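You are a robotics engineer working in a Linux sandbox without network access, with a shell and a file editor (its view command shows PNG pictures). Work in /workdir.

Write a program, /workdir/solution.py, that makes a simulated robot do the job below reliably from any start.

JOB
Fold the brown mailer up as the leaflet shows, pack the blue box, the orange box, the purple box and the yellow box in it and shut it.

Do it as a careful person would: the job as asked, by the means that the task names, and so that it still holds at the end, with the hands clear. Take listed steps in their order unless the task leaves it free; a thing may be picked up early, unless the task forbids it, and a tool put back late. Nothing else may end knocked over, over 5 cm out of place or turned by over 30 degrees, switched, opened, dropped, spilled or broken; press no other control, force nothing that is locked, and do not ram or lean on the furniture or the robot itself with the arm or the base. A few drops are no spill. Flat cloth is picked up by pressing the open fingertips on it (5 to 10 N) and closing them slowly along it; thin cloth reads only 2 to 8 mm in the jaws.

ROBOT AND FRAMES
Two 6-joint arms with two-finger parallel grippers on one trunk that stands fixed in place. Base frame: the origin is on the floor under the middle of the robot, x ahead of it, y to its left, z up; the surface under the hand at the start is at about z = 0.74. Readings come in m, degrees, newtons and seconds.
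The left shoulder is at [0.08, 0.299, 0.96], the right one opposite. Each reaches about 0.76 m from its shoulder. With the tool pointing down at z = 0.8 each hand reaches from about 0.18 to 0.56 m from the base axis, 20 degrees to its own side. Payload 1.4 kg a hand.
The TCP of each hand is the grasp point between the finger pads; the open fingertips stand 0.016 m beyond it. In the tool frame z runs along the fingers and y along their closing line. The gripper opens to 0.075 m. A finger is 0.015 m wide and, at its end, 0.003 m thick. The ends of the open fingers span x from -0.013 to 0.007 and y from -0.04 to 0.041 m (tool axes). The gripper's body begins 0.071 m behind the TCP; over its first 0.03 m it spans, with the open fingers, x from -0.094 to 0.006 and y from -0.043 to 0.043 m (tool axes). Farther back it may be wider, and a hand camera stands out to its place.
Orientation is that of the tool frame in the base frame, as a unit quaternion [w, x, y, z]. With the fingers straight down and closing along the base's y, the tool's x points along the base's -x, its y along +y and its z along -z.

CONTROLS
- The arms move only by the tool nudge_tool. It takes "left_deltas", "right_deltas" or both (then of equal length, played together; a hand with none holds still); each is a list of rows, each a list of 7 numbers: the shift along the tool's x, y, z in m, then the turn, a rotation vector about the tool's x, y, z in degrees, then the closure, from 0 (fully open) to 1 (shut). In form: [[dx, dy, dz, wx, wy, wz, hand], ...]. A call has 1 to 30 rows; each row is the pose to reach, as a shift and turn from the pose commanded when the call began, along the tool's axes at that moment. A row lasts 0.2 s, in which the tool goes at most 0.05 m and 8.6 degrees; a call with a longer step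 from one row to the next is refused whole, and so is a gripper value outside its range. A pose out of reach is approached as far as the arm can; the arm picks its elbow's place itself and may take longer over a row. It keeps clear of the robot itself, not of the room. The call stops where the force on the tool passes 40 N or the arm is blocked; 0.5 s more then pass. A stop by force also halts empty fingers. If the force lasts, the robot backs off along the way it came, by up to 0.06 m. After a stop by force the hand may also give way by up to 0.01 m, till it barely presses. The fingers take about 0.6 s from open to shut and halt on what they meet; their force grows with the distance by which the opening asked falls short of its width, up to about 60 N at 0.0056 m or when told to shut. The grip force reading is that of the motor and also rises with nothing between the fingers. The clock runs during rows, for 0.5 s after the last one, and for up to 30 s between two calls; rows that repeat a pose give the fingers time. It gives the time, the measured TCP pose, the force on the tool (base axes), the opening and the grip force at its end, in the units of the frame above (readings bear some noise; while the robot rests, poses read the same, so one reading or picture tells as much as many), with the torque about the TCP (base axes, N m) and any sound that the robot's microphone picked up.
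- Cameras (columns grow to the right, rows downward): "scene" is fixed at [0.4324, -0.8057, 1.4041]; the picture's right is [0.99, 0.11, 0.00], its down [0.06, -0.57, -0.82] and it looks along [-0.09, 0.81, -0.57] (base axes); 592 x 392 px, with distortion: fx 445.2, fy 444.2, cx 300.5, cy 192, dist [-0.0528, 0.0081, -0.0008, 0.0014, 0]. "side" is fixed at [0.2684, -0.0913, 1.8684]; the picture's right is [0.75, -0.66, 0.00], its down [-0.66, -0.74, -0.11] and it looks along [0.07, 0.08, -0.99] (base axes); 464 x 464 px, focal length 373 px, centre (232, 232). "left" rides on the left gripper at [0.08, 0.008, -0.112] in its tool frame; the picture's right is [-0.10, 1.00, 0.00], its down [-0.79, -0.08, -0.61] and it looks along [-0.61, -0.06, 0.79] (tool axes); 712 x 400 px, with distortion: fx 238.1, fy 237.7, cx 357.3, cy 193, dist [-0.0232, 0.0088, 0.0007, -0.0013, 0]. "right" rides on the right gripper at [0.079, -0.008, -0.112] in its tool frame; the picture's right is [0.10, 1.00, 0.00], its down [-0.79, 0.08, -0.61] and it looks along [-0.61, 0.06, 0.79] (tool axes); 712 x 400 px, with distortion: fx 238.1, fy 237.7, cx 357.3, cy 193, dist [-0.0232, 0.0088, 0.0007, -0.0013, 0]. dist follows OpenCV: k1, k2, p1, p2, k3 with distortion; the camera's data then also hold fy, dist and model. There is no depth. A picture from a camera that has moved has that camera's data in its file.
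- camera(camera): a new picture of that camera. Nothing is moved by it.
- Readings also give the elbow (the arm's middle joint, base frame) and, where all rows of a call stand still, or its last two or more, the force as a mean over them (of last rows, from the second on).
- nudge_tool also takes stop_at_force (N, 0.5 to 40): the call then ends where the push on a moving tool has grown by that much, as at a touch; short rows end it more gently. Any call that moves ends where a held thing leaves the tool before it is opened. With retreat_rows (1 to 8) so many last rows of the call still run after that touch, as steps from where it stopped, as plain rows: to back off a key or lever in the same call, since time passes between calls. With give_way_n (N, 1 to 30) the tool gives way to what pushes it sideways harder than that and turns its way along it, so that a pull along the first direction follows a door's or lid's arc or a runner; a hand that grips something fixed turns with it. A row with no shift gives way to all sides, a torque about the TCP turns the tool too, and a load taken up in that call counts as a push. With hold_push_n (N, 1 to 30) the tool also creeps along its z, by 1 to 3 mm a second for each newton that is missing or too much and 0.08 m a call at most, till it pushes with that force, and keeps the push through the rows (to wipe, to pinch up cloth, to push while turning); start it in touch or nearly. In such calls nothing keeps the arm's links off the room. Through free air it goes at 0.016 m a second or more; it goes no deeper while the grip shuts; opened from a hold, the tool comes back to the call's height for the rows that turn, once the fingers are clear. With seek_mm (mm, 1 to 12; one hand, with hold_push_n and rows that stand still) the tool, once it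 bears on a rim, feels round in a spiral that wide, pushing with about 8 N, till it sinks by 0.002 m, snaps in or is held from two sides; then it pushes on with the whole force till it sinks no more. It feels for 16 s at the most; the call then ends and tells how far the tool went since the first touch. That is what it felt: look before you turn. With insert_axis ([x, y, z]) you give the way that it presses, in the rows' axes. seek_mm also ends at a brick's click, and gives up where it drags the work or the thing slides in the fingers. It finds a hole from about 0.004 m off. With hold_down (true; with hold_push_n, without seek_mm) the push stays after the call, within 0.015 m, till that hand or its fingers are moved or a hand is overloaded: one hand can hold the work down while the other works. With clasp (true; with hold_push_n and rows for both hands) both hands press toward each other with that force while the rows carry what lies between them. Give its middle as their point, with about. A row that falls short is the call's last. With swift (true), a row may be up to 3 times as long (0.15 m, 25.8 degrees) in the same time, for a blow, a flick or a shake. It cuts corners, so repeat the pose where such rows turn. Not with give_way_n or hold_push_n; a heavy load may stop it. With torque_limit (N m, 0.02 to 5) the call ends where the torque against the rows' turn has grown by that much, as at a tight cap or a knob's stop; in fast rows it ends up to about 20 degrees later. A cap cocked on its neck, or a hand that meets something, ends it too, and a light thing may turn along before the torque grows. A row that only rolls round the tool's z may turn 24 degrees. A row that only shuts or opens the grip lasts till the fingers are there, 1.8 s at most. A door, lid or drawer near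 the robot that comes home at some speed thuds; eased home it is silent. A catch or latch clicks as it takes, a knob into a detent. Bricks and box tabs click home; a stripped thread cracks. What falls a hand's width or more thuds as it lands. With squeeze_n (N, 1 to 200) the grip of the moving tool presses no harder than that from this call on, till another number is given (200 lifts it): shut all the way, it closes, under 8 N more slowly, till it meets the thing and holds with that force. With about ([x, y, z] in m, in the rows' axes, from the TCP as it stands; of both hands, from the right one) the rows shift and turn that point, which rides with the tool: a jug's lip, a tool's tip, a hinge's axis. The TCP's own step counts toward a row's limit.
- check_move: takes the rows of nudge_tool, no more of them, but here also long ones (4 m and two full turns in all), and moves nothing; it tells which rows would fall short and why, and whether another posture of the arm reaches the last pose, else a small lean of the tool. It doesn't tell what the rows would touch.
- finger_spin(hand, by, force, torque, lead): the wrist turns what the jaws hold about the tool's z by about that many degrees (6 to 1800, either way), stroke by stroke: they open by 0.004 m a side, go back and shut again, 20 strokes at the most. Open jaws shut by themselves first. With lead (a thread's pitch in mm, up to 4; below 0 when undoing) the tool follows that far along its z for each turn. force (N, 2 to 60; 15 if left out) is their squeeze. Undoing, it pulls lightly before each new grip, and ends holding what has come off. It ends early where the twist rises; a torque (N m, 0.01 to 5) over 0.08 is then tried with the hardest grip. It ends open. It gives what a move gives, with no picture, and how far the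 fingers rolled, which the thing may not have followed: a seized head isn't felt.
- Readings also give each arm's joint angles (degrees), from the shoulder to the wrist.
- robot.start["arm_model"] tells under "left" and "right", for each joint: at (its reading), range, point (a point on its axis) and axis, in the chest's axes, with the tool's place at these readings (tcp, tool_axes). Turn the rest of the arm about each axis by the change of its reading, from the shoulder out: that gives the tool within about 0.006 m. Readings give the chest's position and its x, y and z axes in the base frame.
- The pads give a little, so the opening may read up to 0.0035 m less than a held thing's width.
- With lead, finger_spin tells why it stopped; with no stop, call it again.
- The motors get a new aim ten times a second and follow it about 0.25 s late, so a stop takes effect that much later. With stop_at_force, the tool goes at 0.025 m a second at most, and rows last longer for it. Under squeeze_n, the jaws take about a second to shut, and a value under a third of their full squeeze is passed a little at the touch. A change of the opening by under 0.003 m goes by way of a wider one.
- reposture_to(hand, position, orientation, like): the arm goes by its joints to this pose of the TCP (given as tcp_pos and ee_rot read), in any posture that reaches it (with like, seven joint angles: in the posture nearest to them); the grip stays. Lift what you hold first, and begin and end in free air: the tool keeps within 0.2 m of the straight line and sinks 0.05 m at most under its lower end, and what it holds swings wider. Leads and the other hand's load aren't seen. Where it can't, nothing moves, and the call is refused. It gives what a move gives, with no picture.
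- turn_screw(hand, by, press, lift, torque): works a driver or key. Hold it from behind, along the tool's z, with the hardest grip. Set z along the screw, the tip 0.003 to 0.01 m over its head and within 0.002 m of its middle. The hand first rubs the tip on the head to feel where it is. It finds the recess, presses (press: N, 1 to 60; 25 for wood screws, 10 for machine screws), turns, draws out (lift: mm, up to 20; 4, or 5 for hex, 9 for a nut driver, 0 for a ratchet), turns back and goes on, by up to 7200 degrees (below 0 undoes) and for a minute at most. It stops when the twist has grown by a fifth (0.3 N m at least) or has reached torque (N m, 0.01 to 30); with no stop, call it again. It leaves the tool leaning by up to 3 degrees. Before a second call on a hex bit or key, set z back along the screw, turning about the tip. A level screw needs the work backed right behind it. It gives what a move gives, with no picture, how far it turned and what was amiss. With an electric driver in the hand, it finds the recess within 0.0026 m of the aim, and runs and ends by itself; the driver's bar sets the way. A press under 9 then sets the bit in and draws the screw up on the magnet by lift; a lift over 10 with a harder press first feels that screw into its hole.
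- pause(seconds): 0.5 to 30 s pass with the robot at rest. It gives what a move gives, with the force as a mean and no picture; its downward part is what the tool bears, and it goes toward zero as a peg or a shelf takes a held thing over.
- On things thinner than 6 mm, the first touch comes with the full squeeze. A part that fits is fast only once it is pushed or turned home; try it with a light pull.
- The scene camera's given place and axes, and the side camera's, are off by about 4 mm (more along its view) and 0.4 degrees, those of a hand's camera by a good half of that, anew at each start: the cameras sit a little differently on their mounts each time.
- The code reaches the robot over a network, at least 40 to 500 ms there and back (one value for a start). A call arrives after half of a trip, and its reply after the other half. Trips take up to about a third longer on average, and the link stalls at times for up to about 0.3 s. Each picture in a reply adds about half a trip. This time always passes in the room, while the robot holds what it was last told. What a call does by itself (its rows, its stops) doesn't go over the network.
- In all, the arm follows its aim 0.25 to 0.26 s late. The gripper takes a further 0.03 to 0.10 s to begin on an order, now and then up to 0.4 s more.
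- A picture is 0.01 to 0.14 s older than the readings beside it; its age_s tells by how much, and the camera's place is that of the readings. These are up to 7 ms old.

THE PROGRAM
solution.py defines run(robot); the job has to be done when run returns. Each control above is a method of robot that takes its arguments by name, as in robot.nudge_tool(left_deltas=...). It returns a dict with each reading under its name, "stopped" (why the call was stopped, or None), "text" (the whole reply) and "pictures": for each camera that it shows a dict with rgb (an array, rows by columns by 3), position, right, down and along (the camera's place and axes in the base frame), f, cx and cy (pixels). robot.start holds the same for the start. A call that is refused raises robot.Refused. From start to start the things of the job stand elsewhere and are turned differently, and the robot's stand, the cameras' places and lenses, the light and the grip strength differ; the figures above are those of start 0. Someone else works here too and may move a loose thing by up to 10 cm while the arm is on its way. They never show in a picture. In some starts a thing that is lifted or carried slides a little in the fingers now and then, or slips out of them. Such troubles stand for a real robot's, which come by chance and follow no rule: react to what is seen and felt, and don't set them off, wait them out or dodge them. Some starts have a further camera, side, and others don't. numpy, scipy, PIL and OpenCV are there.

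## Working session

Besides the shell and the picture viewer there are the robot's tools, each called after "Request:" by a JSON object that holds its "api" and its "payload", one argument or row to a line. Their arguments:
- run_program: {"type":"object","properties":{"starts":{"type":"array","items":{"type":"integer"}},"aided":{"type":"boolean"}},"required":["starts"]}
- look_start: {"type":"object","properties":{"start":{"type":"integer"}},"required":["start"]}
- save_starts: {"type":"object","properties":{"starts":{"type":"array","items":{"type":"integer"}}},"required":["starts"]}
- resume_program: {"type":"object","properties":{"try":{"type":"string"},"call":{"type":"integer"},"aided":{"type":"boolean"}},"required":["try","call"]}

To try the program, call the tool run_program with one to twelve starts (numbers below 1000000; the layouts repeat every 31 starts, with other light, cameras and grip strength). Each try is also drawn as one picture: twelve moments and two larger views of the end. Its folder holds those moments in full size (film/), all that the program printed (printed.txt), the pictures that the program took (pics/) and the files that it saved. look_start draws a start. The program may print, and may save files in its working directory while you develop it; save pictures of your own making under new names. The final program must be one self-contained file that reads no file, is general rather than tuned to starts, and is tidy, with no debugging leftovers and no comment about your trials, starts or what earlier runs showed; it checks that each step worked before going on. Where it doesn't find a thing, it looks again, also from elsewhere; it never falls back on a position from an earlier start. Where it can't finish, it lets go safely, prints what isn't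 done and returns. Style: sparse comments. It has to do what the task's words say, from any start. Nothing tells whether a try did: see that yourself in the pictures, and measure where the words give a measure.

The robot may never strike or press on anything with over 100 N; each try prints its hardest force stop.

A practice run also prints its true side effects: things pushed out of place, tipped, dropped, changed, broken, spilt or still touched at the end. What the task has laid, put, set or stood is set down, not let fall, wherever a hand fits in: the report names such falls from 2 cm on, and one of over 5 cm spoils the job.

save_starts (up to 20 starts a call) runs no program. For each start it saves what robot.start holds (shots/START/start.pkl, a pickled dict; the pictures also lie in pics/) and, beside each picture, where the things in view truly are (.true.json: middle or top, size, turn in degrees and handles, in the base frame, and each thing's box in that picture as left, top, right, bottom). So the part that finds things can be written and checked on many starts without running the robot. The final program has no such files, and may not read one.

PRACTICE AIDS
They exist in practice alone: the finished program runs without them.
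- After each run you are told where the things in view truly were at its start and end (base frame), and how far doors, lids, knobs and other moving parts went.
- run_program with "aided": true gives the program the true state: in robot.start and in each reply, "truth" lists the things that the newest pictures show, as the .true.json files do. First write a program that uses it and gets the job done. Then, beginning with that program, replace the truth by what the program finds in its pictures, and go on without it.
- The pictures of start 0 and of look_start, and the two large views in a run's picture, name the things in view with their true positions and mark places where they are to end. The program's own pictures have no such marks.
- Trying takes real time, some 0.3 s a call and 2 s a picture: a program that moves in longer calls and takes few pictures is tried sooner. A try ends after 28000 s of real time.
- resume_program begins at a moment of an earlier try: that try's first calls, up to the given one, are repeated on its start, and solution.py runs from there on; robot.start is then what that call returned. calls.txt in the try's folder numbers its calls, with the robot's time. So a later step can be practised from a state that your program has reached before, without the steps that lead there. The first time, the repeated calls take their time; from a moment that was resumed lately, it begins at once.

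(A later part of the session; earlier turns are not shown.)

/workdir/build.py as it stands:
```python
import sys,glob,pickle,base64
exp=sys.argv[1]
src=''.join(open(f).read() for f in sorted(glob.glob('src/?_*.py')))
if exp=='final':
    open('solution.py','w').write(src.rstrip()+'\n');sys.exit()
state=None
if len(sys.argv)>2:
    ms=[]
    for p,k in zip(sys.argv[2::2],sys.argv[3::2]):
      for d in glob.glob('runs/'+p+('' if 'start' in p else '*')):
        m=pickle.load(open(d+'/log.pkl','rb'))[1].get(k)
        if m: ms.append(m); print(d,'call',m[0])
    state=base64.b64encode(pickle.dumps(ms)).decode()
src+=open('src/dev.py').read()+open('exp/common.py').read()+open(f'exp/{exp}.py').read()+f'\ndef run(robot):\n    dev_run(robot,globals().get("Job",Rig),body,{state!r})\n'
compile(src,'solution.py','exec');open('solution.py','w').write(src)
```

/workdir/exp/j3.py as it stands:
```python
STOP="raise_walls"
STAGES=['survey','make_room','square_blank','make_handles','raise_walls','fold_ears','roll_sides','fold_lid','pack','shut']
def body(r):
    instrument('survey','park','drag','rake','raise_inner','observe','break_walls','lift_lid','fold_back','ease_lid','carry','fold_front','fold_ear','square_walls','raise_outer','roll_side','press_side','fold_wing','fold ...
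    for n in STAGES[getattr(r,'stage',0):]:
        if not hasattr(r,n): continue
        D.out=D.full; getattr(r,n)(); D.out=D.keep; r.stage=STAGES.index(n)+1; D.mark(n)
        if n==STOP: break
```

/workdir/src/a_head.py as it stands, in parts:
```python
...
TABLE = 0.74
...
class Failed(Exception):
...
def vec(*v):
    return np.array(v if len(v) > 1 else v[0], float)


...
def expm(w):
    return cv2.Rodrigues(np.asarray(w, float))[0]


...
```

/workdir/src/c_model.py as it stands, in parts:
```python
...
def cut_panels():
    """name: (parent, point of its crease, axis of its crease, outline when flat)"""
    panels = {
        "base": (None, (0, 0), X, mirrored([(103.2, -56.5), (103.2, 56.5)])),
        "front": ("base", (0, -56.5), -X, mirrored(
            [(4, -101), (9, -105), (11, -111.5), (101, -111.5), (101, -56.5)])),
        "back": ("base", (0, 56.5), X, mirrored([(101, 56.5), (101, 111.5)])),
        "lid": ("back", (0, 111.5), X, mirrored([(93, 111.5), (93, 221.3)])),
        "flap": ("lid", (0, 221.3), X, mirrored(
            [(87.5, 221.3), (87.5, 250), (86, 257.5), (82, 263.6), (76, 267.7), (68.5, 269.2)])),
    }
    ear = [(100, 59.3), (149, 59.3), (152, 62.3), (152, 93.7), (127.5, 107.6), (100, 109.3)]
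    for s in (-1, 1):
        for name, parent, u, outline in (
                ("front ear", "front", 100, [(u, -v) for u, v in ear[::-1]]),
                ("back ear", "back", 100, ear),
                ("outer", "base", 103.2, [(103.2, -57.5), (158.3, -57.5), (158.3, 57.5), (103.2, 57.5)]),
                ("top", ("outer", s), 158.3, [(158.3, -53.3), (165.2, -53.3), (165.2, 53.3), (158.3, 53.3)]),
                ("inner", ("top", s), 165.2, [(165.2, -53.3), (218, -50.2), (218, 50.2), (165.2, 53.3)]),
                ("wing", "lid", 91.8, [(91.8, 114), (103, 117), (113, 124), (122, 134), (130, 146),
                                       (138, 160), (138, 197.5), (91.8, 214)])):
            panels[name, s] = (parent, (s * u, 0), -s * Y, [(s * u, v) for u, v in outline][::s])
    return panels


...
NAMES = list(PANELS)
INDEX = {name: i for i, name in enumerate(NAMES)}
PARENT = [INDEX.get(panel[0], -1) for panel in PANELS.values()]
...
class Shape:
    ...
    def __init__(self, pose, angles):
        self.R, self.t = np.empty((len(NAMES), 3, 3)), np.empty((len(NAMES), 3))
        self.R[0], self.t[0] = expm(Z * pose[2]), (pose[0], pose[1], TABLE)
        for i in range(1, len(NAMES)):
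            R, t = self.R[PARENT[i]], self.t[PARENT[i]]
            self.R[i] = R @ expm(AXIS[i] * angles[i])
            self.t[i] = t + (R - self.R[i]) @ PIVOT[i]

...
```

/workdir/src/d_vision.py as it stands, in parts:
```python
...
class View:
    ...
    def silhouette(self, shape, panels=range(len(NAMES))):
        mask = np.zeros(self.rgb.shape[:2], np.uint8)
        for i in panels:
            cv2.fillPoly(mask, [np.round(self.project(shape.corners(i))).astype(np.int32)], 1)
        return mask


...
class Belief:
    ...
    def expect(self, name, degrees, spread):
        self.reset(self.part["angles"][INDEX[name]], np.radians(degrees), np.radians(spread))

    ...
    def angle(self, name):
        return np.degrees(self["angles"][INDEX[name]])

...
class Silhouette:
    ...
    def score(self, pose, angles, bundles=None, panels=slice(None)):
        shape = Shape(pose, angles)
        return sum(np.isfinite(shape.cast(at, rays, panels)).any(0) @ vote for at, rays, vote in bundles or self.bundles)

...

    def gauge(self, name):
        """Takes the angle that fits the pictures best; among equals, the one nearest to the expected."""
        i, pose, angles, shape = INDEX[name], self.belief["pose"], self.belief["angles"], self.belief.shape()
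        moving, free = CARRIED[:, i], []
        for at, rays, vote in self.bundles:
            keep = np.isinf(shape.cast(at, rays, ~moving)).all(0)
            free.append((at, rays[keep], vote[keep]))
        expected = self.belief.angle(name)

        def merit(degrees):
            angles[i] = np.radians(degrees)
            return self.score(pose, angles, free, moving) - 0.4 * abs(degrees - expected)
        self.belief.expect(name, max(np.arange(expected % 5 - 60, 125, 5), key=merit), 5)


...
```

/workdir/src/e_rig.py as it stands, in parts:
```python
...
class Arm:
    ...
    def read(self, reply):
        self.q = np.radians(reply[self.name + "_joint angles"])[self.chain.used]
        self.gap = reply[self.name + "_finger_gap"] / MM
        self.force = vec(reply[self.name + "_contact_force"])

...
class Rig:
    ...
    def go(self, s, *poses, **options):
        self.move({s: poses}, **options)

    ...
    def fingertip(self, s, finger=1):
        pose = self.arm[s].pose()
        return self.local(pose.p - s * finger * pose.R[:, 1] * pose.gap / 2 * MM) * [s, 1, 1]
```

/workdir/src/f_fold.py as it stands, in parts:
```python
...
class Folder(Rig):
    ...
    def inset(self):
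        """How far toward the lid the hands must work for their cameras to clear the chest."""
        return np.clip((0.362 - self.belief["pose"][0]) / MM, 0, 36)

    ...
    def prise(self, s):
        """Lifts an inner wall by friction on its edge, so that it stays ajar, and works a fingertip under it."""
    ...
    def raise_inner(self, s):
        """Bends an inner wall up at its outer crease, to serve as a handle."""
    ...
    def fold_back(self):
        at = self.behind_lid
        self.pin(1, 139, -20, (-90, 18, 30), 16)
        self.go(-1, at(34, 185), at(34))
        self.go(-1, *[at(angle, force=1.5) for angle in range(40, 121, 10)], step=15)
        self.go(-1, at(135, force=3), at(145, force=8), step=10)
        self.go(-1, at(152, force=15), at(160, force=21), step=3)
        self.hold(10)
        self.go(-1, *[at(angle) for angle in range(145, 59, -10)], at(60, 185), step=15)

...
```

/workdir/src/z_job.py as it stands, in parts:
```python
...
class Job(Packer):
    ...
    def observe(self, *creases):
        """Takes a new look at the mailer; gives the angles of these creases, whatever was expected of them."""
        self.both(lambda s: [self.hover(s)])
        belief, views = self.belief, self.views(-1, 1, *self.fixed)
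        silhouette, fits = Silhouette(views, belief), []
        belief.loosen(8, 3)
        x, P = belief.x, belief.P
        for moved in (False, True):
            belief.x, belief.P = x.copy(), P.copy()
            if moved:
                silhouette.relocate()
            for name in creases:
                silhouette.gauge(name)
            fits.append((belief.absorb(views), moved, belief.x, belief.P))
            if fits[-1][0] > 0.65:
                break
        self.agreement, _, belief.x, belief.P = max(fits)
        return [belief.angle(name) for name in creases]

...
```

View /workdir/start0/pics/000_scene.png

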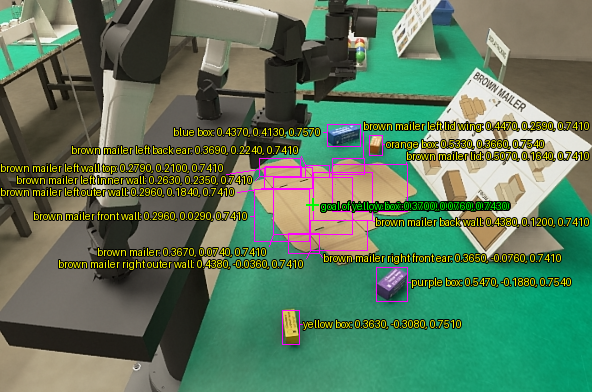

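```bash
cd /workdir; grep -n -A32 "def prise" src_v1/f_fold.py | cut -c1-170; for r in 078_start14 078_start20 078_start28 077_start14 077_start20; do echo "## $r"; grep -A22 -m1 -e "-- raise_inner" runs/$r/full.txt | grep -v pic | cut -c1-110; done
```

```text
23:    def prise(self, s):
24-        """Lifts an inner wall by friction on its edge, so that it stays ajar; gives the table's height as felt."""
25-        def at(u, w, inward=0, up=0, tilt=8):
26-            return self.at(s, u, 0, w, -90, 24, tilt, 40, 1, push=(-inward, 0, up))
27-        for _ in range(6):
28-            self.go(s, at(227, 12))
29-            self.go(s, at(226, 7), at(226, 1), at(226, 1.5, 0, -3), at(218, 1.5, 5, -3), step=4)
30-            edge, _, floor = self.fingertip(s)
31-            self.go(s, at(edge, 4, 6), at(edge - 2, 20, 6.5, 0.5, 2), at(edge - 8, 33, 8.5, -2, -2), step=7, wait=3)
32-            if abs(self.fingertip(s)[0] - edge + 9) < 8:
33-                self.go(s, at(edge - 1, 15, 6), at(edge, 11), at(228, 11), step=6)
34-                return floor - 3
35-        raise Failed("an inner wall would not come off the table")
36-
37-    def raise_inner(self, s):
38-        """Bends an inner wall up at its outer crease, to serve as a handle."""
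39-        def at(u, w, inward=0, up=0, tilt=55):
40-            return self.at(s, u, 0, w, -90, 10, tilt, 32, 1, push=(-inward, 0, up))
41-        self.go(s, at(230, 70, tilt=10))
42-        self.pin(-s, -40, 0, (-90, 12, 10), 18)
43-        self.go(s, at(228, 25, tilt=8))
44-        self.look(s)
45-        floor = self.prise(s)
46-        self.go(s, at(232, floor + 8))
47-        self.unpin(-s)
48-        self.pin(-s, -121, 0, (-90, 10, 29), 12)
49-        self.go(s, *[at(*point) for point in ((226, floor + 5), (212, floor + 5, 1), (198, 12, 2, 2), (187, 19, 2, 3),
50-                                              (177, 26, 3, 3), (166, 29, 4, 2), (155, 28, 4.5, 1))], step=6)
51-        self.hold(3)
52-        self.go(s, at(175, 25), at(215, 20), at(230, 70, tilt=20), step=15)
53-        self.unpin(-s)
54-
55-    def handle(self, s, lean, gap=0, w=22, tilt=0, down=0):
## 078_start14
-- raise_inner 1
103 R(229 0 70.8)e(-1 0 1)F(-1 -2 2)g32 M(2 3 2 y0) 
104 L(42 -1 16.1)e(2 -1 2)F(0 0 1)g0 
105 L(42 -1 7.1)e(2 -1 1)F(2 3 10)g0 
106 L(44 -3 8.3)e(4 -3 2)F(2 0 18)g0 
107 R(228 0 25.0)e(0 0 0)F(0 1 2)g32 
109 R(227 -2 9.5)e(0 -2 -3)F(0 3 -2)g40 
110 R(219 -5 1.5)e(1 -5 0)F(8 -5 8)g41 
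111 R(212 -6 27.7)e(1 -6 -5)F(8 0 0)g41 ri14 rt14
112 R(168 1 42.6)e(-32 1 1)F(2 -2 -2)g40 ri5 rt2
113 R(225 0 21.3)e(-5 0 -1)F(-2 3 0)g40 
114 R(232 1 6.7)e(0 1 0)F(-2 -2 2)g32 
115 L(39 -1 82.5)e(-1 -1 -4)F(-1 0 -1)g0 
116 L(124 -2 15.2)e(3 -2 1)F(0 -2 2)g0 
117 L(125 -2 7.5)e(4 -2 1)F(3 4 6)g0 
118 L(125 -2 8.1)e(4 -2 2)F(0 0 10)g0 
119 R(142 3 47.8)e(-13 3 20)F(2 2 2)g32 M(-6 -6 1 y6) ri98 rt14
121 R(230 0 68.5)e(0 0 -1)F(0 0 -2)g32 ri54 rt5
122 L(120 0 82.3)e(-1 0 -4)F(-1 0 -2)g0 
-- observe ('top', 1)
123 L(-188 -26 107.9)e(-3 -1 -2)F(1 4 0)g50 R(187 -29 108.3)e(2 -4 -2)F(1 -1 -1)g50 
## 078_start20
-- raise_inner 1
116 R(229 0 69.5)e(-1 0 0)F(-1 0 2)g32 M(5 8 2 y0) 
117 L(41 -2 14.5)e(1 -2 1)F(0 0 1)g0 
118 L(42 -2 4.8)e(2 -2 -1)F(2 3 8)g0 
119 L(42 -3 4.2)e(2 -3 -2)F(3 3 15)g0 
120 R(227 0 24.5)e(-1 0 -1)F(2 0 1)g32 
122 R(228 -2 11.8)e(1 -2 0)F(1 3 -1)g40 
123 R(218 -4 3.7)e(0 -4 2)F(6 -3 5)g40 
124 R(211 -4 30.6)e(1 -4 -2)F(10 0 0)g41 ri15 rt14
125 R(169 -1 43.2)e(-32 -1 1)F(1 -1 -1)g40 ri5 rt-0
126 R(226 -3 20.9)e(-4 -3 -1)F(-1 -2 2)g40 
127 R(231 -1 9.3)e(-1 -1 1)F(-2 -2 1)g32 
128 L(38 -2 82.1)e(-2 -2 -4)F(0 0 -1)g0 
129 L(122 -1 17.0)e(1 -1 3)F(0 -1 2)g0 
130 L(122 -1 5.5)e(1 -1 0)F(1 3 4)g0 
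131 L(122 -2 5.6)e(1 -2 0)F(0 0 8)g0 
132 R(142 1 48.2)e(-13 1 20)F(1 -1 2)g32 M(-6 -4 1 y6) ri99 rt11
134 R(229 -2 69.6)e(-1 -2 0)F(1 -1 -2)g32 ri56 rt3
135 L(120 -1 82.3)e(-1 -1 -4)F(0 -1 -2)g0 
-- observe ('top', 1)
136 L(-186 -30 106.9)e(-1 -5 -3)F(2 2 0)g50 R(185 -28 108.7)e(0 -3 -1)F(0 2 1)g50 
## 078_start28
-- raise_inner 1
148 R(230 0 69.4)e(0 -1 -1)F(-1 4 0)g32 M(1 0 2 y0) 
149 L(40 0 15.6)e(0 -2 2)F(0 1 1)g0 
150 L(41 0 5.0)e(1 -2 -1)F(1 2 6)g0 
151 L(41 0 6.4)e(1 -2 0)F(2 3 15)g0 
152 R(228 0 24.3)e(0 -1 -1)F(0 1 2)g32 
154 R(226 1 11.1)e(-1 -2 -1)F(0 3 -1)g40 
155 R(218 0 3.4)e(0 -2 2)F(7 -3 8)g40 
156 R(211 -1 30.8)e(1 -3 -2)F(9 -1 0)g41 ri15 rt15
157 R(166 8 45.6)e(-34 6 4)F(0 0 -1)g40 ri5 rt0
158 R(227 1 21.2)e(-3 -1 -1)F(0 1 0)g40 
159 R(232 2 8.3)e(0 1 0)F(-2 -2 1)g32 
160 L(39 1 82.8)e(-1 -1 -3)F(-2 -1 -2)g0 
161 L(121 0 16.9)e(0 -1 3)F(0 1 2)g0 
162 L(122 -1 5.4)e(1 -2 -1)F(1 2 5)g0 
163 L(121 0 5.7)e(0 -1 0)F(-1 -1 10)g0 
164 R(145 4 45.1)e(-10 3 17)F(1 -1 3)g32 M(-12 -18 2 y9) ri92 rt13
166 R(229 0 69.2)e(-1 -1 -1)F(1 -1 -3)g32 ri51 rt3
167 L(121 0 82.3)e(0 -1 -4)F(1 1 -2)g0 
-- observe ('top', 1)
168 L(-186 -26 110.8)e(-1 -1 1)F(2 2 0)g50 R(185 -25 110.0)e(0 0 0)F(1 1 0)g50 
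## 077_start14
-- raise_inner 1
116 R(230 1 70.8)e(0 1 1)F(-1 0 2)g32 M(2 2 2 y0) 
117 L(41 -2 16.0)e(1 -2 2)F(-1 -1 2)g0 
118 L(44 -2 7.4)e(4 -2 1)F(1 1 7)g0 
119 L(44 -2 8.2)e(4 -2 2)F(1 0 17)g0 
120 R(228 -1 25.4)e(0 -1 0)F(0 2 0)g32 
122 R(225 -2 10.8)e(-2 -2 -1)F(0 3 -1)g40 
123 R(218 -2 1.0)e(0 -2 -1)F(6 -2 4)g40 
124 R(209 -3 30.4)e(-1 -3 -3)F(9 -1 1)g41 ri16 rt15
125 R(228 -2 9.6)e(0 -2 -1)F(-1 3 0)g40 ri3 rt2
126 R(232 0 7.0)e(0 0 1)F(-1 -3 0)g32 
127 L(39 0 81.9)e(-1 0 -4)F(-1 0 -1)g0 
128 L(124 -2 15.8)e(3 -2 2)F(1 1 1)g0 
129 L(125 -2 7.7)e(4 -2 2)F(2 2 4)g0 
130 L(126 -3 7.9)e(5 -3 2)F(0 0 9)g0 
131 R(142 3 50.4)e(-13 3 22)F(1 0 3)g32 M(-5 -5 1 y4) ri99 rt12
133 R(230 -1 68.8)e(0 -1 -1)F(0 0 -3)g32 ri55 rt3
134 L(123 -3 81.5)e(2 -3 -5)F(0 1 -2)g0 
-- observe -1 1
135 L(-185 -25 110.3)e(0 0 0)F(1 3 0)g50 R(186 -26 108.3)e(1 -1 -2)F(-1 3 -1)g50 
## 077_start20
-- raise_inner 1
114 R(227 -1 71.1)e(-3 -1 1)F(-1 1 2)g32 M(8 8 2 y-1) 
115 L(41 0 15.5)e(1 0 1)F(0 -1 2)g0 
116 L(40 -1 2.7)e(0 -1 -3)F(2 2 7)g0 
117 L(43 -4 3.1)e(3 -4 -3)F(3 3 15)g0 
118 R(228 -1 26.7)e(0 -1 2)F(0 0 1)g32 
120 R(227 -2 11.0)e(0 -2 -1)F(0 3 -3)g40 
121 R(219 -4 2.9)e(1 -4 1)F(7 -5 6)g40 
122 R(211 -4 30.5)e(1 -4 -3)F(9 -1 0)g41 ri15 rt15
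123 R(226 -3 9.2)e(-2 -3 -2)F(-1 -1 0)g40 ri1 rt1
124 R(231 0 9.1)e(-1 0 1)F(-1 -2 1)g33 
125 L(38 -2 82.1)e(-2 -2 -4)F(1 1 -1)g0 
126 L(122 0 14.4)e(1 0 0)F(-2 -4 2)g0 
127 L(121 -1 3.2)e(0 -1 -3)F(3 2 4)g0 
128 L(121 -2 3.4)e(0 -2 -3)F(2 2 8)g0 
129 R(140 -2 45.7)e(-15 -2 18)F(2 0 2)g33 M(-2 -2 1 y4) ri30
131 R(228 -1 68.5)e(-2 -1 -1)F(0 -1 -1)g33 ri22
132 L(119 -2 80.0)e(-2 -2 -6)F(0 0 -2)g0 
-- observe -1 1
133 L(-190 -27 109.1)e(-5 -2 -1)F(2 2 0)g50 R(186 -27 109.1)e(1 -2 -1)F(0 2 0)g50 
```

```bash
cd /workdir; python3 - <<'E'
import re
s=open('src/f_fold.py').read()
a=s.index('    def prise(self, s):'); b=s.index('    def raise_inner(self, s):')
s=s[:a]+'''    def prise(self, s):
        """Lifts an inner wall by friction on its edge and turns the finger under it."""
        def at(u, w, inward=0, up=0, tilt=8):
            return self.at(s, u, self.inset(), w, -90, np.interp(tilt, [8, 62], [24, 10]), tilt, 40, 1,
                           push=(-inward, 0, up))
        for _ in range(6):
            self.go(s, at(227, 12))
            self.go(s, at(226, 7), at(226, 1), at(226, 1.5, 0, -3), at(218, 1.5, 5, -3), step=4)
            edge = self.fingertip(s)[0]
            self.go(s, at(edge, 4, 6), at(edge - 2, 19, 6, 0.5), step=7)
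            if abs(self.fingertip(s)[0] - edge + 2) < 7:
                self.go(s, at(edge - 2, 19, 4.5, 0.5, 26), at(edge - 4, 17, 3, 0.5, 44), swing=4)
                self.go(s, at(edge - 8, 14, 2, 0.5, 62), swing=4)
                return self.go(s, at(198, 8, 1, 0.5, 62), step=4)
            self.go(s, at(210, 25), at(227, 25))
        raise Failed("an inner wall would not come off the table")

'''+s[b:]
open('src/f_fold.py','w').write(s)
E
python3 dry.py d1 .39 0 -90 | head -20; python3 build.py j3 078 square_blank
```

```text
14 pin:21 LEAD0.83
32 pin:21 LEAD0.83
== mark make_handles
49 lift_lid:118 Lh:lw 3
50 lift_lid:119 Lh:lw 8
60 fold_back:128 LEAD0.84
69 carry:100 Lh:lw 4 Rh:rw 4
70 carry:101 Lh:lw 4 Rh:rw 4
76 pin:21 LEAD0.69
78 fold_front:146 arms 35
79 fold_front:147 Lh:li 9
80 fold_front:149 arms 31 Lh:li 10
== mark raise_walls
90 pin:20 Lh:L 12
94 fold_ear:170 Rh:rw 10 Rh:ri 8
95 fold_ear:172 Rh:ri 8
101 pin:19 Rh:L 11 Ra:T 12
102 pin:20 Rh:L 10 Ra:T 11
103 pin:21 Rh:L 10 Ra:T 11
106 fold_ear:170 Lh:lw 10 Lh:li 2
runs/078_start20 call 115
runs/078_start14 call 102
runs/078_start28 call 147
```

Request:
{"api": "resume_program", "payload": {
  "try": "078_start14",
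  "call": 102,
  "aided": true
}}

```text
start 14: the program ran to its end; ended at 197 s after 23 calls; force stops 0; side effects: none; picture: runs/080_start14/film.png
truly, at the start (base frame, m): brown mailer middle [0.457, 0.137, 0.741], turned -77.0 degrees; blue box middle [0.676, 0.428, 0.757], turned -152.0 degrees; brown mailer inside top [0.461, 0.137, 0.743], turned -77.0 degrees; orange box middle [0.489, 0.507, 0.754], turned 141.0 degrees; purple box middle [0.376, -0.104, 0.754], turned 103.0 degrees; yellow box middle [0.615, -0.133, 0.751], turned 7.0 degrees; brown mailer left front ear middle [0.349, 0.24, 0.741], turned to -0.0 degrees (shut 90.0, open 0.0); brown mailer left inner wall middle [0.415, 0.324, 0.741], turned to 0.0 degrees (shut 90.0, open 0.0); brown mailer left wall top middle [0.421, 0.295, 0.741], turned to 0.0 degrees (shut 90.0, open 0.0); brown mailer left outer wall middle [0.428, 0.264, 0.741], turned to -0.0 degrees (shut 90.0, open 0.0); brown mailer front wall middle [0.375, 0.118, 0.741], turned to 0.0 degrees (shut 90.0, open 0.0); brown mailer left back ear middle [0.51, 0.276, 0.741], turned to 0.0 degrees (shut 90.0, open 0.0); brown mailer back wall middle [0.539, 0.155, 0.741], turned to -0.0 degrees (shut 90.0, open 0.0); brown mailer right front ear middle [0.403, -0.003, 0.741], turned to -0.0 degrees (shut 90.0, open 0.0); brown mailer left lid wing middle [0.596, 0.283, 0.741], turned to 0.0 degrees (shut 90.0, open 0.0); brown mailer right outer wall middle [0.485, 0.009, 0.741], turned to -0.0 degrees (shut 90.0, open 0.0)
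truly, at the end (base frame, m): brown mailer middle [0.398, 0.032, 0.742], turned -90.0 degrees; blue box middle [0.372, 0.451, 0.757], turned -149.0 degrees; brown mailer inside top [0.402, 0.032, 0.743], turned -90.0 degrees; orange box middle [0.489, 0.507, 0.754], turned 141.0 degrees; purple box middle [0.486, -0.447, 0.754], turned -180.0 degrees; yellow box middle [0.371, -0.447, 0.751], turned 0.0 degrees; brown mailer left wall top middle [0.398, 0.194, 0.741], turned to 0.0 degrees (shut 90.0, open 0.0); brown mailer right inner wall middle [0.397, -0.16, 0.742], turned to 0.7 degrees (shut 90.0, open 0.0); brown mailer left inner wall middle [0.398, 0.225, 0.742], turned to 0.0 degrees (shut 90.0, open 0.0); brown mailer left outer wall middle [0.398, 0.163, 0.741], turned to -0.0 degrees (shut 90.0, open 0.0); brown mailer right wall top middle [0.397, -0.129, 0.742], turned to 0.8 degrees (shut 90.0, open 0.0); brown mailer left front ear middle [0.315, 0.157, 0.742], turned to 0.2 degrees (shut 90.0, open 0.0); brown mailer right outer wall middle [0.397, -0.099, 0.741], turned to -0.0 degrees (shut 90.0, open 0.0); brown mailer right front ear middle [0.315, -0.092, 0.742], turned to 0.0 degrees (shut 90.0, open 0.0); brown mailer left back ear middle [0.481, 0.157, 0.742], turned to 0.2 degrees (shut 90.0, open 0.0); brown mailer right back ear middle [0.48, -0.093, 0.742], turned to 0.0 degrees (shut 90.0, open 0.0)
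truly, parts that move: brown mailer left front ear turns from 90 (shut) to 0 (open) degrees: -0 at the start, -0 to 0.2 on the way, 0.2 at the end; brown mailer left inner wall turns from 90 (shut) to 0 (open) degrees: 0 at the start, 0 to 0 on the way, 0 at the end; brown mailer left wall top turns from 90 (shut) to 0 (open) degrees: 0 at the start, 0 to 0 on the way, 0 at the end; brown mailer left outer wall turns from 90 (shut) to 0 (open) degrees: -0 at the start, -0 to -0 on the way, -0 at the end; brown mailer front wall turns from 90 (shut) to 0 (open) degrees: 0 at the start, 0 to 0.1 on the way, 0.1 at the end; brown mailer left back ear turns from 90 (shut) to 0 (open) degrees: 0 at the start, 0 to 0.2 on the way, 0.2 at the end; brown mailer back wall turns from 90 (shut) to 0 (open) degrees: -0 at the start, -0 to -0 on the way, 0 at the end; brown mailer right front ear turns from 90 (shut) to 0 (open) degrees: -0 at the start, -0 to -0 on the way, 0 at the end
```

```bash
cd /workdir; ./all 30; ./fl 0 103 150 110
```

```text
### runs/080_start14
120 raise_inner 1 M(-21 2 1) 
  125 obs#3 0.81 M(1 1 0) rt+6 ri-6
EXC Failed('no handle') [('body', 1668), ('make_handles', 1433)]
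06:36:37
103 R(229 0 70.3)e(-1 0 0)F(0 1 2)g32 M(2 3 2 y0) 
104 L(42 -1 16.0)e(2 -1 2)F(1 1 2)g0 
105 L(42 0 6.4)e(2 0 0)F(2 1 9)g0 
106 L(44 -1 8.0)e(4 -1 2)F(2 1 17)g0 
107 R(226 0 11.7)e(-1 0 0)F(1 0 2)g40 
108 R(218 -5 2.0)e(0 -5 1)F(7 -2 5)g40 
109 R(217 -4 16.9)e(1 -4 -2)F(7 -2 -1)g41 ri4 ro4 rt4
110 R(221 -4 13.0)e(6 -4 -4)F(3 -3 2)g40 
111 R(221 -4 6.9)e(11 -4 -7)F(5 -4 3)g40 ro1
112 R(220 -4 -1.8)e(22 -4 -10)F(15 -3 4)g40 ri1 rt1
113 L(37 0 80.5)e(-3 0 -6)F(0 0 -2)g0 M(-21 5 2 y1) 
114 L(120 0 15.8)e(-1 0 2)F(0 -1 2)g0 
115 L(121 -1 7.8)e(0 -1 2)F(0 1 6)g0 
116 L(122 -3 8.1)e(1 -3 2)F(0 0 10)g0 
117 R(141 -6 38.6)e(-14 -6 11)F(1 3 -1)g32 
119 R(230 1 69.4)e(0 1 -1)F(0 3 -2)g32 
120 L(121 -1 81.6)e(0 -1 -4)F(1 0 -2)g0 
121 L(-184 -23 109.7)e(1 2 0)F(1 3 1)g50 R(186 -28 106.7)e(1 -3 -3)F(1 -1 -1)g50 
```

```bash
cd /workdir; python3 - <<'E'
import re
s=open('src/f_fold.py').read()
a=s.index('    def prise(self, s):'); b=s.index('    def raise_inner(self, s):')
s=s[:a]+'''    def prise(self, s):
        """Lifts an inner wall by friction on its edge, then rolls a corner of the fingertip under it."""
        def at(u, w, inward=0, up=0, lean=-12, tilt=8):
            return self.at(s, u, self.inset(), w, -90, lean, tilt, 40, 1, push=(-inward, 0, up))
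        for _ in range(6):
            self.go(s, at(227, 12))
            self.go(s, at(226, 7), at(226, 1), at(226, 1, 0, -3), at(218, 1, 5, -3), step=4)
            edge = self.fingertip(s)[0]
            self.go(s, at(edge, 4, 6), at(edge - 2, 21, 6, 0.5, -12, 0), step=7)
            self.go(s, at(edge - 2, 21, 6, 0.5, 28, -6))
            self.go(s, at(edge - 2, 19, 4.5, 0.5, 26, 26), at(edge - 4, 17, 3, 0.5, 20, 44), swing=4)
            self.go(s, at(edge - 8, 14, 2, 0.5, 10, 62), swing=4)
            self.go(s, at(198, 8, 1, 0.5, 10, 62), step=4)
            u, _, w = self.fingertip(s)
            if u < edge - 8:
                return
            self.go(s, at(227, 25))
        raise Failed("an inner wall would not come off the table")

'''+s[b:]
open('src/f_fold.py','w').write(s)
E
python3 dry.py d1 .39 0 -90 | sed '/mark/q'; python3 dry.py d1 .32 0 -90 | sed '/mark/q'; sed -i 's/^STOP=.*/STOP="make_handles"/' exp/j3.py; python3 build.py j3 078 square_blank
```

```text
15 pin:21 LEAD0.83
34 pin:21 LEAD0.83
== mark make_handles
15 pin:21 LEAD0.85
34 pin:21 LEAD0.85
== mark make_handles
runs/078_start20 call 115
runs/078_start14 call 102
runs/078_start28 call 147
```

Request:
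{"api": "resume_program", "payload": {
  "try": "078_start14",
  "call": 102,
  "aided": true
}}

```text
start 14: the program ran to its end; ended at 201 s after 24 calls; force stops 0; side effects: none; picture: runs/081_start14/film.png
truly, at the start (base frame, m): brown mailer middle [0.457, 0.137, 0.741], turned -77.0 degrees; blue box middle [0.676, 0.428, 0.757], turned -152.0 degrees; brown mailer inside top [0.461, 0.137, 0.743], turned -77.0 degrees; orange box middle [0.489, 0.507, 0.754], turned 141.0 degrees; purple box middle [0.376, -0.104, 0.754], turned 103.0 degrees; yellow box middle [0.615, -0.133, 0.751], turned 7.0 degrees; brown mailer left front ear middle [0.349, 0.24, 0.741], turned to -0.0 degrees (shut 90.0, open 0.0); brown mailer left inner wall middle [0.415, 0.324, 0.741], turned to 0.0 degrees (shut 90.0, open 0.0); brown mailer left wall top middle [0.421, 0.295, 0.741], turned to 0.0 degrees (shut 90.0, open 0.0); brown mailer left outer wall middle [0.428, 0.264, 0.741], turned to -0.0 degrees (shut 90.0, open 0.0); brown mailer front wall middle [0.375, 0.118, 0.741], turned to 0.0 degrees (shut 90.0, open 0.0); brown mailer left back ear middle [0.51, 0.276, 0.741], turned to 0.0 degrees (shut 90.0, open 0.0); brown mailer back wall middle [0.539, 0.155, 0.741], turned to -0.0 degrees (shut 90.0, open 0.0); brown mailer right front ear middle [0.403, -0.003, 0.741], turned to -0.0 degrees (shut 90.0, open 0.0); brown mailer left lid wing middle [0.596, 0.283, 0.741], turned to 0.0 degrees (shut 90.0, open 0.0); brown mailer right outer wall middle [0.485, 0.009, 0.741], turned to -0.0 degrees (shut 90.0, open 0.0)
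truly, at the end (base frame, m): brown mailer middle [0.396, 0.01, 0.741], turned -91.0 degrees; blue box middle [0.372, 0.451, 0.757], turned -149.0 degrees; brown mailer inside top [0.4, 0.01, 0.743], turned -91.0 degrees; orange box middle [0.489, 0.507, 0.754], turned 141.0 degrees; purple box middle [0.486, -0.447, 0.754], turned -180.0 degrees; yellow box middle [0.371, -0.447, 0.751], turned 0.0 degrees; brown mailer left inner wall middle [0.398, 0.203, 0.741], turned to -0.0 degrees (shut 90.0, open 0.0); brown mailer right inner wall middle [0.394, -0.182, 0.742], turned to 0.0 degrees (shut 90.0, open 0.0); brown mailer right wall top middle [0.395, -0.151, 0.741], turned to -0.0 degrees (shut 90.0, open 0.0); brown mailer left wall top middle [0.398, 0.172, 0.741], turned to 0.0 degrees (shut 90.0, open 0.0); brown mailer right outer wall middle [0.395, -0.121, 0.741], turned to -0.0 degrees (shut 90.0, open 0.0); brown mailer left outer wall middle [0.398, 0.141, 0.741], turned to -0.0 degrees (shut 90.0, open 0.0); brown mailer right front ear middle [0.312, -0.113, 0.742], turned to 0.0 degrees (shut 90.0, open 0.0); brown mailer left front ear middle [0.315, 0.136, 0.742], turned to 0.0 degrees (shut 90.0, open 0.0); brown mailer left back ear middle [0.48, 0.134, 0.742], turned to 0.0 degrees (shut 90.0, open 0.0); brown mailer right back ear middle [0.478, -0.115, 0.742], turned to 0.0 degrees (shut 90.0, open 0.0)
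truly, parts that move: brown mailer left front ear turns from 90 (shut) to 0 (open) degrees: -0 at the start, -0 to 0.1 on the way, 0 at the end; brown mailer left inner wall turns from 90 (shut) to 0 (open) degrees: 0 at the start, 0 to 0 on the way, -0 at the end; brown mailer left wall top turns from 90 (shut) to 0 (open) degrees: 0 at the start, 0 to 0 on the way, 0 at the end; brown mailer left outer wall turns from 90 (shut) to 0 (open) degrees: -0 at the start, -0 to -0 on the way, -0 at the end; brown mailer front wall turns from 90 (shut) to 0 (open) degrees: 0 at the start, 0 to 0 on the way, 0 at the end; brown mailer left back ear turns from 90 (shut) to 0 (open) degrees: 0 at the start, 0 to 0 on the way, 0 at the end; brown mailer back wall turns from 90 (shut) to 0 (open) degrees: -0 at the start, -0 to -0 on the way, 0 at the end; brown mailer right front ear turns from 90 (shut) to 0 (open) degrees: -0 at the start, -0 to -0 on the way, 0 at the end
```

```bash
cd /workdir; ./all 30; ./fl 0 107 150 110
```

```text
### runs/081_start14
121 raise_inner 1 M(1 0 0) 
  126 obs#3 0.83 M(1 0 0) rt-7 ri+8
EXC Failed('no handle') [('body', 1670), ('make_handles', 1435)]
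06:39:52
107 R(227 0 12.3)e(0 0 0)F(2 -3 1)g40 
108 R(219 4 -0.3)e(1 4 -1)F(7 0 3)g41 
109 R(216 3 19.7)e(0 3 -1)F(7 -1 0)g41 ri6 ro4 rt6
110 R(177 12 25.7)e(-39 12 5)F(0 1 0)g40 ri0 ro0 rt-0
111 R(202 -3 23.5)e(-13 -3 6)F(0 -4 2)g40 
112 R(205 -2 18.0)e(-6 -2 4)F(-2 -4 2)g40 
113 R(193 -3 11.8)e(-5 -3 4)F(1 0 1)g40 
114 L(40 -3 81.9)e(0 -3 -4)F(-2 -1 -2)g0 
115 L(123 -1 16.8)e(2 -1 3)F(2 0 2)g0 
116 L(123 -2 8.1)e(2 -2 2)F(-2 -2 4)g0 
117 L(125 -5 8.2)e(4 -5 2)F(-1 -2 10)g0 
118 R(141 -5 39.3)e(-14 -5 11)F(1 1 -3)g32 
120 R(230 -1 68.8)e(0 -1 -1)F(0 -2 -1)g32 
121 L(122 -2 82.4)e(1 -2 -4)F(-1 0 -1)g0 
122 L(-186 -25 109.1)e(-1 0 -1)F(1 4 -1)g50 R(186 -27 107.3)e(1 -2 -3)F(0 2 -1)g50 
```

```bash
cd /workdir; python3 - <<'E'
import re
s=open('src/f_fold.py').read()
a=s.index('    def prise(self, s):'); b=s.index('    def raise_inner(self, s):')
s=s[:a]+'''    def prise(self, s):
        """Lifts an inner wall by friction on its edge till it stays ajar, then works the fingertip under it."""
        def at(u, w, inward=0, up=0, tilt=8):
            return self.at(s, u, self.inset(), w, -90, np.interp(tilt, [30, 62], [24, 10]), tilt, 40, 1,
                           push=(-inward, 0, up))

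        def touch():
            self.go(s, at(227, 12))
            self.go(s, at(226, 7), at(226, 1), at(226, 1.5, 0, -3), at(218, 1.5, 5.5, -3), step=4)
            return self.fingertip(s)[0]
        for _ in range(5):
            edge = touch()
            self.go(s, at(edge, 4, 6), at(edge - 2, 20, 6.5, 0.5, 2), at(edge - 8, 33, 8.5, -2, -2), step=7, wait=12)
            self.go(s, at(edge - 1, 15, 4), at(edge, 11), at(226, 11), step=6)
            edge = touch()
            self.go(s, at(edge, 4, 6), at(edge - 1, 11, 5), step=5)
            self.go(s, at(edge - 2, 10, 4, 0, 26), at(edge - 5, 9, 3, 0, 44), swing=4)
            self.go(s, at(edge - 10, 8, 2, 0.5, 62), swing=4)
            self.go(s, at(198, 7, 1, 0.5, 62), step=4)
            if self.fingertip(s)[0] < edge - 8:
                return
            self.go(s, at(227, 20, 0, 0, 62))
        raise Failed("an inner wall would not come off the table")

'''+s[b:]
open('src/f_fold.py','w').write(s)
E
python3 build.py j3 078 square_blank
```

```text
runs/078_start20 call 115
runs/078_start14 call 102
runs/078_start28 call 147
```

Request:
{"api": "resume_program", "payload": {
  "try": "078_start14",
  "call": 102,
  "aided": true
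}}

```text
start 14: the program ran to its end; ended at 265 s after 54 calls; force stops 0; side effects: none; picture: runs/082_start14/film.png
truly, at the start (base frame, m): brown mailer middle [0.457, 0.137, 0.741], turned -77.0 degrees; blue box middle [0.676, 0.428, 0.757], turned -152.0 degrees; brown mailer inside top [0.461, 0.137, 0.743], turned -77.0 degrees; orange box middle [0.489, 0.507, 0.754], turned 141.0 degrees; purple box middle [0.376, -0.104, 0.754], turned 103.0 degrees; yellow box middle [0.615, -0.133, 0.751], turned 7.0 degrees; brown mailer left front ear middle [0.349, 0.24, 0.741], turned to -0.0 degrees (shut 90.0, open 0.0); brown mailer left inner wall middle [0.415, 0.324, 0.741], turned to 0.0 degrees (shut 90.0, open 0.0); brown mailer left wall top middle [0.421, 0.295, 0.741], turned to 0.0 degrees (shut 90.0, open 0.0); brown mailer left outer wall middle [0.428, 0.264, 0.741], turned to -0.0 degrees (shut 90.0, open 0.0); brown mailer front wall middle [0.375, 0.118, 0.741], turned to 0.0 degrees (shut 90.0, open 0.0); brown mailer left back ear middle [0.51, 0.276, 0.741], turned to 0.0 degrees (shut 90.0, open 0.0); brown mailer back wall middle [0.539, 0.155, 0.741], turned to -0.0 degrees (shut 90.0, open 0.0); brown mailer right front ear middle [0.403, -0.003, 0.741], turned to -0.0 degrees (shut 90.0, open 0.0); brown mailer left lid wing middle [0.596, 0.283, 0.741], turned to 0.0 degrees (shut 90.0, open 0.0); brown mailer right outer wall middle [0.485, 0.009, 0.741], turned to -0.0 degrees (shut 90.0, open 0.0)
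truly, at the end (base frame, m): brown mailer middle [0.396, 0.009, 0.742], turned -90.0 degrees; blue box middle [0.372, 0.451, 0.757], turned -149.0 degrees; brown mailer inside top [0.4, 0.009, 0.743], turned -90.0 degrees; orange box middle [0.489, 0.507, 0.754], turned 141.0 degrees; purple box middle [0.486, -0.447, 0.754], turned -180.0 degrees; yellow box middle [0.371, -0.447, 0.751], turned 0.0 degrees; brown mailer left inner wall middle [0.397, 0.186, 0.77], turned to 1.1 degrees (shut 90.0, open 0.0); brown mailer right inner wall middle [0.395, -0.17, 0.768], turned to 2.7 degrees (shut 90.0, open 0.0); brown mailer left wall top middle [0.397, 0.17, 0.744], turned to 55.2 degrees (shut 90.0, open 0.0); brown mailer right wall top middle [0.395, -0.151, 0.744], turned to 48.6 degrees (shut 90.0, open 0.0); brown mailer right outer wall middle [0.395, -0.122, 0.742], turned to 0.1 degrees (shut 90.0, open 0.0); brown mailer left outer wall middle [0.397, 0.14, 0.741], turned to -0.0 degrees (shut 90.0, open 0.0); brown mailer right front ear middle [0.312, -0.115, 0.742], turned to 0.2 degrees (shut 90.0, open 0.0); brown mailer left front ear middle [0.314, 0.134, 0.742], turned to 0.2 degrees (shut 90.0, open 0.0); brown mailer left back ear middle [0.479, 0.133, 0.742], turned to 0.2 degrees (shut 90.0, open 0.0); brown mailer right back ear middle [0.478, -0.116, 0.742], turned to 0.1 degrees (shut 90.0, open 0.0)
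truly, parts that move: brown mailer left front ear turns from 90 (shut) to 0 (open) degrees: -0 at the start, -0 to 0.2 on the way, 0.2 at the end; brown mailer left inner wall turns from 90 (shut) to 0 (open) degrees: 0 at the start, 0 to 15 on the way, 1.1 at the end; brown mailer left wall top turns from 90 (shut) to 0 (open) degrees: 0 at the start, 0 to 101 on the way, 55.2 at the end; brown mailer left outer wall turns from 90 (shut) to 0 (open) degrees: -0 at the start, -0 to 6.9 on the way, -0 at the end; brown mailer front wall turns from 90 (shut) to 0 (open) degrees: 0 at the start, 0 to 0 on the way, 0 at the end; brown mailer left back ear turns from 90 (shut) to 0 (open) degrees: 0 at the start, 0 to 0.2 on the way, 0.2 at the end; brown mailer back wall turns from 90 (shut) to 0 (open) degrees: -0 at the start, -0 to -0 on the way, 0 at the end; brown mailer right front ear turns from 90 (shut) to 0 (open) degrees: -0 at the start, -0 to 0.2 on the way, 0.2 at the end
```

```bash
cd /workdir; ./all 30; ./fl 0 107 170 110
```

```text
### runs/082_start14
124 raise_inner 1 M(-1 0 0) ri3 rt49
  129 obs#3 0.83 M(0 1 0) rt-5 ri+5
151 raise_inner -1 M(3 1 1) lt55
  156 obs#7 0.82 M(0 1 0) lt-6 li+6
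06:44:15
107 R(226 0 11.7)e(-1 0 0)F(1 0 2)g40 
108 R(218 -3 2.0)e(0 -3 1)F(8 -3 4)g41 
109 R(210 -3 31.0)e(0 -3 -2)F(9 0 2)g41 ri16 rt15
110 R(226 -2 9.6)e(0 -2 -1)F(-1 1 0)g40 ri4 rt3
111 R(226 -3 9.5)e(-1 -3 -3)F(-2 4 -3)g40 
112 R(218 -4 1.7)e(0 -4 0)F(7 -3 7)g41 
113 R(217 -3 8.5)e(0 -3 -2)F(5 -1 -1)g40 ro2
114 R(205 -2 11.7)e(-7 -2 3)F(-1 -3 1)g40 ri6 ro7 rt6
115 R(203 -3 10.5)e(-5 -3 3)F(-2 -5 2)g40 
116 R(197 -1 9.6)e(-1 -1 3)F(2 1 -1)g40 
117 L(41 -1 82.2)e(1 -1 -4)F(0 -1 -1)g0 ro5
118 L(123 -2 15.0)e(2 -2 1)F(-1 0 2)g0 M(0 3 2 y0) 
119 L(123 -1 8.9)e(2 -1 3)F(1 1 6)g0 
120 L(124 -3 7.3)e(3 -3 1)F(0 -2 10)g0 ri11 ro0 rt11
121 R(147 -1 33.3)e(-8 -1 5)F(3 2 -1)g32 ri13 rt101
123 R(230 -1 68.9)e(0 -1 -1)F(2 0 -2)g32 ri3 rt49
124 L(121 -1 81.0)e(0 -1 -5)F(0 0 -1)g0 
125 L(-185 -24 109.3)e(0 1 -1)F(1 4 0)g50 R(187 -27 106.9)e(2 -2 -3)F(-1 0 -1)g50 
130 L(-231 -1 70.6)e(-1 -1 1)F(-1 -3 1)g32 
131 R(-44 -2 14.4)e(-4 -2 0)F(-1 1 0)g0 
132 R(-44 -2 4.9)e(-4 -2 -1)F(-1 1 6)g0 
133 R(-44 -3 5.2)e(-4 -3 -1)F(-3 2 16)g0 
134 L(-227 -1 13.1)e(0 -1 1)F(0 0 1)g40 
135 L(-218 -2 2.7)e(0 -2 1)F(-6 -4 7)g41 
136 L(-209 -3 31.2)e(0 -3 -2)F(-9 -1 0)g41 li15 lt15
137 L(-227 -1 10.8)e(-1 -1 0)F(0 1 0)g40 li1 lt3
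138 L(-228 -3 11.3)e(-1 -3 -1)F(1 3 -2)g40 
139 L(-217 -4 2.8)e(1 -4 1)F(-7 -3 8)g41 
140 L(-217 -4 8.3)e(-1 -4 -3)F(-5 -1 -2)g41 lo2
141 L(-207 -4 10.8)e(5 -4 2)F(1 -3 2)g41 li3 lo7 lt6
142 L(-203 -2 10.6)e(4 -2 3)F(1 -2 1)g41 
143 L(-197 -1 8.4)e(1 -1 1)F(-3 1 -2)g41 
144 R(-39 -2 81.5)e(1 -2 -4)F(4 -3 -2)g0 M(4 3 2 y0) lo5
145 R(-120 -1 14.2)e(1 -1 0)F(2 -3 1)g0 
146 R(-122 -1 5.4)e(-1 -1 -1)F(1 -1 5)g0 lt8
147 R(-122 -1 5.5)e(-1 -1 0)F(0 0 8)g0 li7 lo2 lt11
148 L(-147 -2 34.0)e(8 -2 6)F(-3 2 -1)g32 li10 lt100
150 L(-227 0 68.9)e(3 0 -1)F(0 -1 -2)g32 li1 lt55
151 R(-120 -2 81.5)e(1 -2 -5)F(1 1 -1)g0 
152 L(-186 -28 108.5)e(-1 -3 -1)F(1 2 0)g50 R(185 -26 109.5)e(0 -1 0)F(-2 3 0)g50 
```

```bash
cd /workdir; python3 - <<'E'
s=open('src/f_fold.py').read()
s=s.replace('''        self.go(-1, at(34, 185), at(34))
        self.go(-1, *[at(angle, force=1.5) for angle in range(40, 121, 10)], step=15)''','''        start = min(60, self.belief.angle("back") - 11)
        self.go(-1, at(start, 185), at(start))
        self.go(-1, *[at(angle, force=1.5) for angle in np.linspace(start + 6, 120, 9)], step=15)''')
open('src/f_fold.py','w').write(s)
E
sed -i 's/^STOP=.*/STOP="shut"/' exp/j3.py; python3 build.py j3 078 square_blank 082 make_handles
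```

```text
runs/078_start20 call 115
runs/078_start14 call 102
runs/078_start28 call 147
runs/082_start14 call 156
```

Request:
{"api": "resume_program", "payload": {
  "try": "082_start14",
  "call": 156,
  "aided": true
}}

```text
start 14: the program ran to its end; ended at 289 s after 13 calls; force stops 0; side effects: none; picture: runs/083_start14/film.png
truly, at the start (base frame, m): brown mailer middle [0.457, 0.137, 0.741], turned -77.0 degrees; blue box middle [0.676, 0.428, 0.757], turned -152.0 degrees; brown mailer inside top [0.461, 0.137, 0.743], turned -77.0 degrees; orange box middle [0.489, 0.507, 0.754], turned 141.0 degrees; purple box middle [0.376, -0.104, 0.754], turned 103.0 degrees; yellow box middle [0.615, -0.133, 0.751], turned 7.0 degrees; brown mailer left front ear middle [0.349, 0.24, 0.741], turned to -0.0 degrees (shut 90.0, open 0.0); brown mailer left inner wall middle [0.415, 0.324, 0.741], turned to 0.0 degrees (shut 90.0, open 0.0); brown mailer left wall top middle [0.421, 0.295, 0.741], turned to 0.0 degrees (shut 90.0, open 0.0); brown mailer left outer wall middle [0.428, 0.264, 0.741], turned to -0.0 degrees (shut 90.0, open 0.0); brown mailer front wall middle [0.375, 0.118, 0.741], turned to 0.0 degrees (shut 90.0, open 0.0); brown mailer left back ear middle [0.51, 0.276, 0.741], turned to 0.0 degrees (shut 90.0, open 0.0); brown mailer back wall middle [0.539, 0.155, 0.741], turned to -0.0 degrees (shut 90.0, open 0.0); brown mailer right front ear middle [0.403, -0.003, 0.741], turned to -0.0 degrees (shut 90.0, open 0.0); brown mailer left lid wing middle [0.596, 0.283, 0.741], turned to 0.0 degrees (shut 90.0, open 0.0); brown mailer right outer wall middle [0.485, 0.009, 0.741], turned to -0.0 degrees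 (shut 90.0, open 0.0)
truly, at the end (base frame, m): brown mailer middle [0.393, 0.011, 0.756], turned -90.0 degrees; blue box middle [0.372, 0.451, 0.757], turned -149.0 degrees; brown mailer inside top [0.397, 0.011, 0.757], turned -90.0 degrees; orange box middle [0.489, 0.507, 0.754], turned 141.0 degrees; purple box middle [0.486, -0.447, 0.754], turned -180.0 degrees; yellow box middle [0.371, -0.447, 0.751], turned 0.0 degrees; brown mailer left inner wall middle [0.401, 0.187, 0.785], turned to 1.3 degrees (shut 90.0, open 0.0); brown mailer right inner wall middle [0.4, -0.164, 0.785], turned to 4.1 degrees (shut 90.0, open 0.0); brown mailer right front ear middle [0.32, -0.114, 0.79], turned to 0.3 degrees (shut 90.0, open 0.0); brown mailer left front ear middle [0.321, 0.136, 0.79], turned to 0.7 degrees (shut 90.0, open 0.0); brown mailer left wall top middle [0.394, 0.171, 0.76], turned to 55.7 degrees (shut 90.0, open 0.0); brown mailer right wall top middle [0.393, -0.149, 0.76], turned to 56.4 degrees (shut 90.0, open 0.0); brown mailer left outer wall middle [0.393, 0.142, 0.757], turned to 1.0 degrees (shut 90.0, open 0.0); brown mailer right outer wall middle [0.392, -0.12, 0.757], turned to 0.7 degrees (shut 90.0, open 0.0); brown mailer left back ear middle [0.474, 0.135, 0.742], turned to 0.2 degrees (shut 90.0, open 0.0); brown mailer right back ear middle [0.473, -0.114, 0.742], turned to 0.1 degrees (shut 90.0, open 0.0)
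truly, parts that move: brown mailer left front ear turns from 90 (shut) to 0 (open) degrees: -0 at the start, -0 to 0.7 on the way, 0.7 at the end; brown mailer left inner wall turns from 90 (shut) to 0 (open) degrees: 0 at the start, 0 to 15 on the way, 1.3 at the end; brown mailer left wall top turns from 90 (shut) to 0 (open) degrees: 0 at the start, 0 to 101 on the way, 55.7 at the end; brown mailer left outer wall turns from 90 (shut) to 0 (open) degrees: -0 at the start, -0.1 to 6.9 on the way, 1 at the end; brown mailer front wall turns from 90 (shut) to 0 (open) degrees: 0 at the start, 0 to 0 on the way, 0 at the end; brown mailer left back ear turns from 90 (shut) to 0 (open) degrees: 0 at the start, 0 to 0.2 on the way, 0.2 at the end; brown mailer back wall turns from 90 (shut) to 0 (open) degrees: -0 at the start, -0 to -0 on the way, 0 at the end; brown mailer right front ear turns from 90 (shut) to 0 (open) degrees: -0 at the start, -0 to 0.3 on the way, 0.3 at the end
```

```bash
cd /workdir; ./all 60
```

```text
### runs/083_start14
164 break_walls M(-2 -3 0) B14 F32 lt56 ri4 rt56
  169 obs#3 0.62 M(0 2 0) F+26 B-15 li+8 ri+5
EXC Failed('rock') [('body', 1676), ('raise_walls', 1448)]
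06:49:11
```

```bash
cd /workdir; python3 - <<'E'
s=open('src/c_model.py').read()
s=s.replace('''"base": (None, (0, 0), X, mirrored''','''"base": (None, (0, 56.5), -X, mirrored''')
s=s.replace('''        self.R[0], self.t[0] = expm(Z * pose[2]), (pose[0], pose[1], TABLE)
        for i in range(1, len(NAMES)):
            R, t = self.R[PARENT[i]], self.t[PARENT[i]]
''','''        for i, parent in enumerate(PARENT):
            R, t = (self.R[parent], self.t[parent]) if i else (expm(Z * pose[2]), vec(pose[0], pose[1], TABLE))
''')
open('src/c_model.py','w').write(s)
s=open('src/d_vision.py').read()
s=s.replace('''    def gauge(self, name):''','''    def seesaw(self):
        """With its back wall half up, the blank may rest on its floor or on its lid."""
        pose, angles = self.belief["pose"], self.belief["angles"]
        tilt = max(0, angles[INDEX["back"]], key=lambda tilt: self.score(pose, np.r_[tilt, angles[1:]]))
        self.belief.expect("base", np.degrees(tilt), 3 if tilt else 0.01)

    def gauge(self, name):''')
open('src/d_vision.py','w').write(s)
s=open('src/z_job.py').read()
s=s.replace('''            for name in creases:
                silhouette.gauge(name)''','''            silhouette.seesaw()
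            for name in creases:
                silhouette.gauge(name)''')
open('src/z_job.py','w').write(s)
E
python3 build.py j3 078 square_blank 082 make_handles >/dev/null
```

```text
(no output)
```

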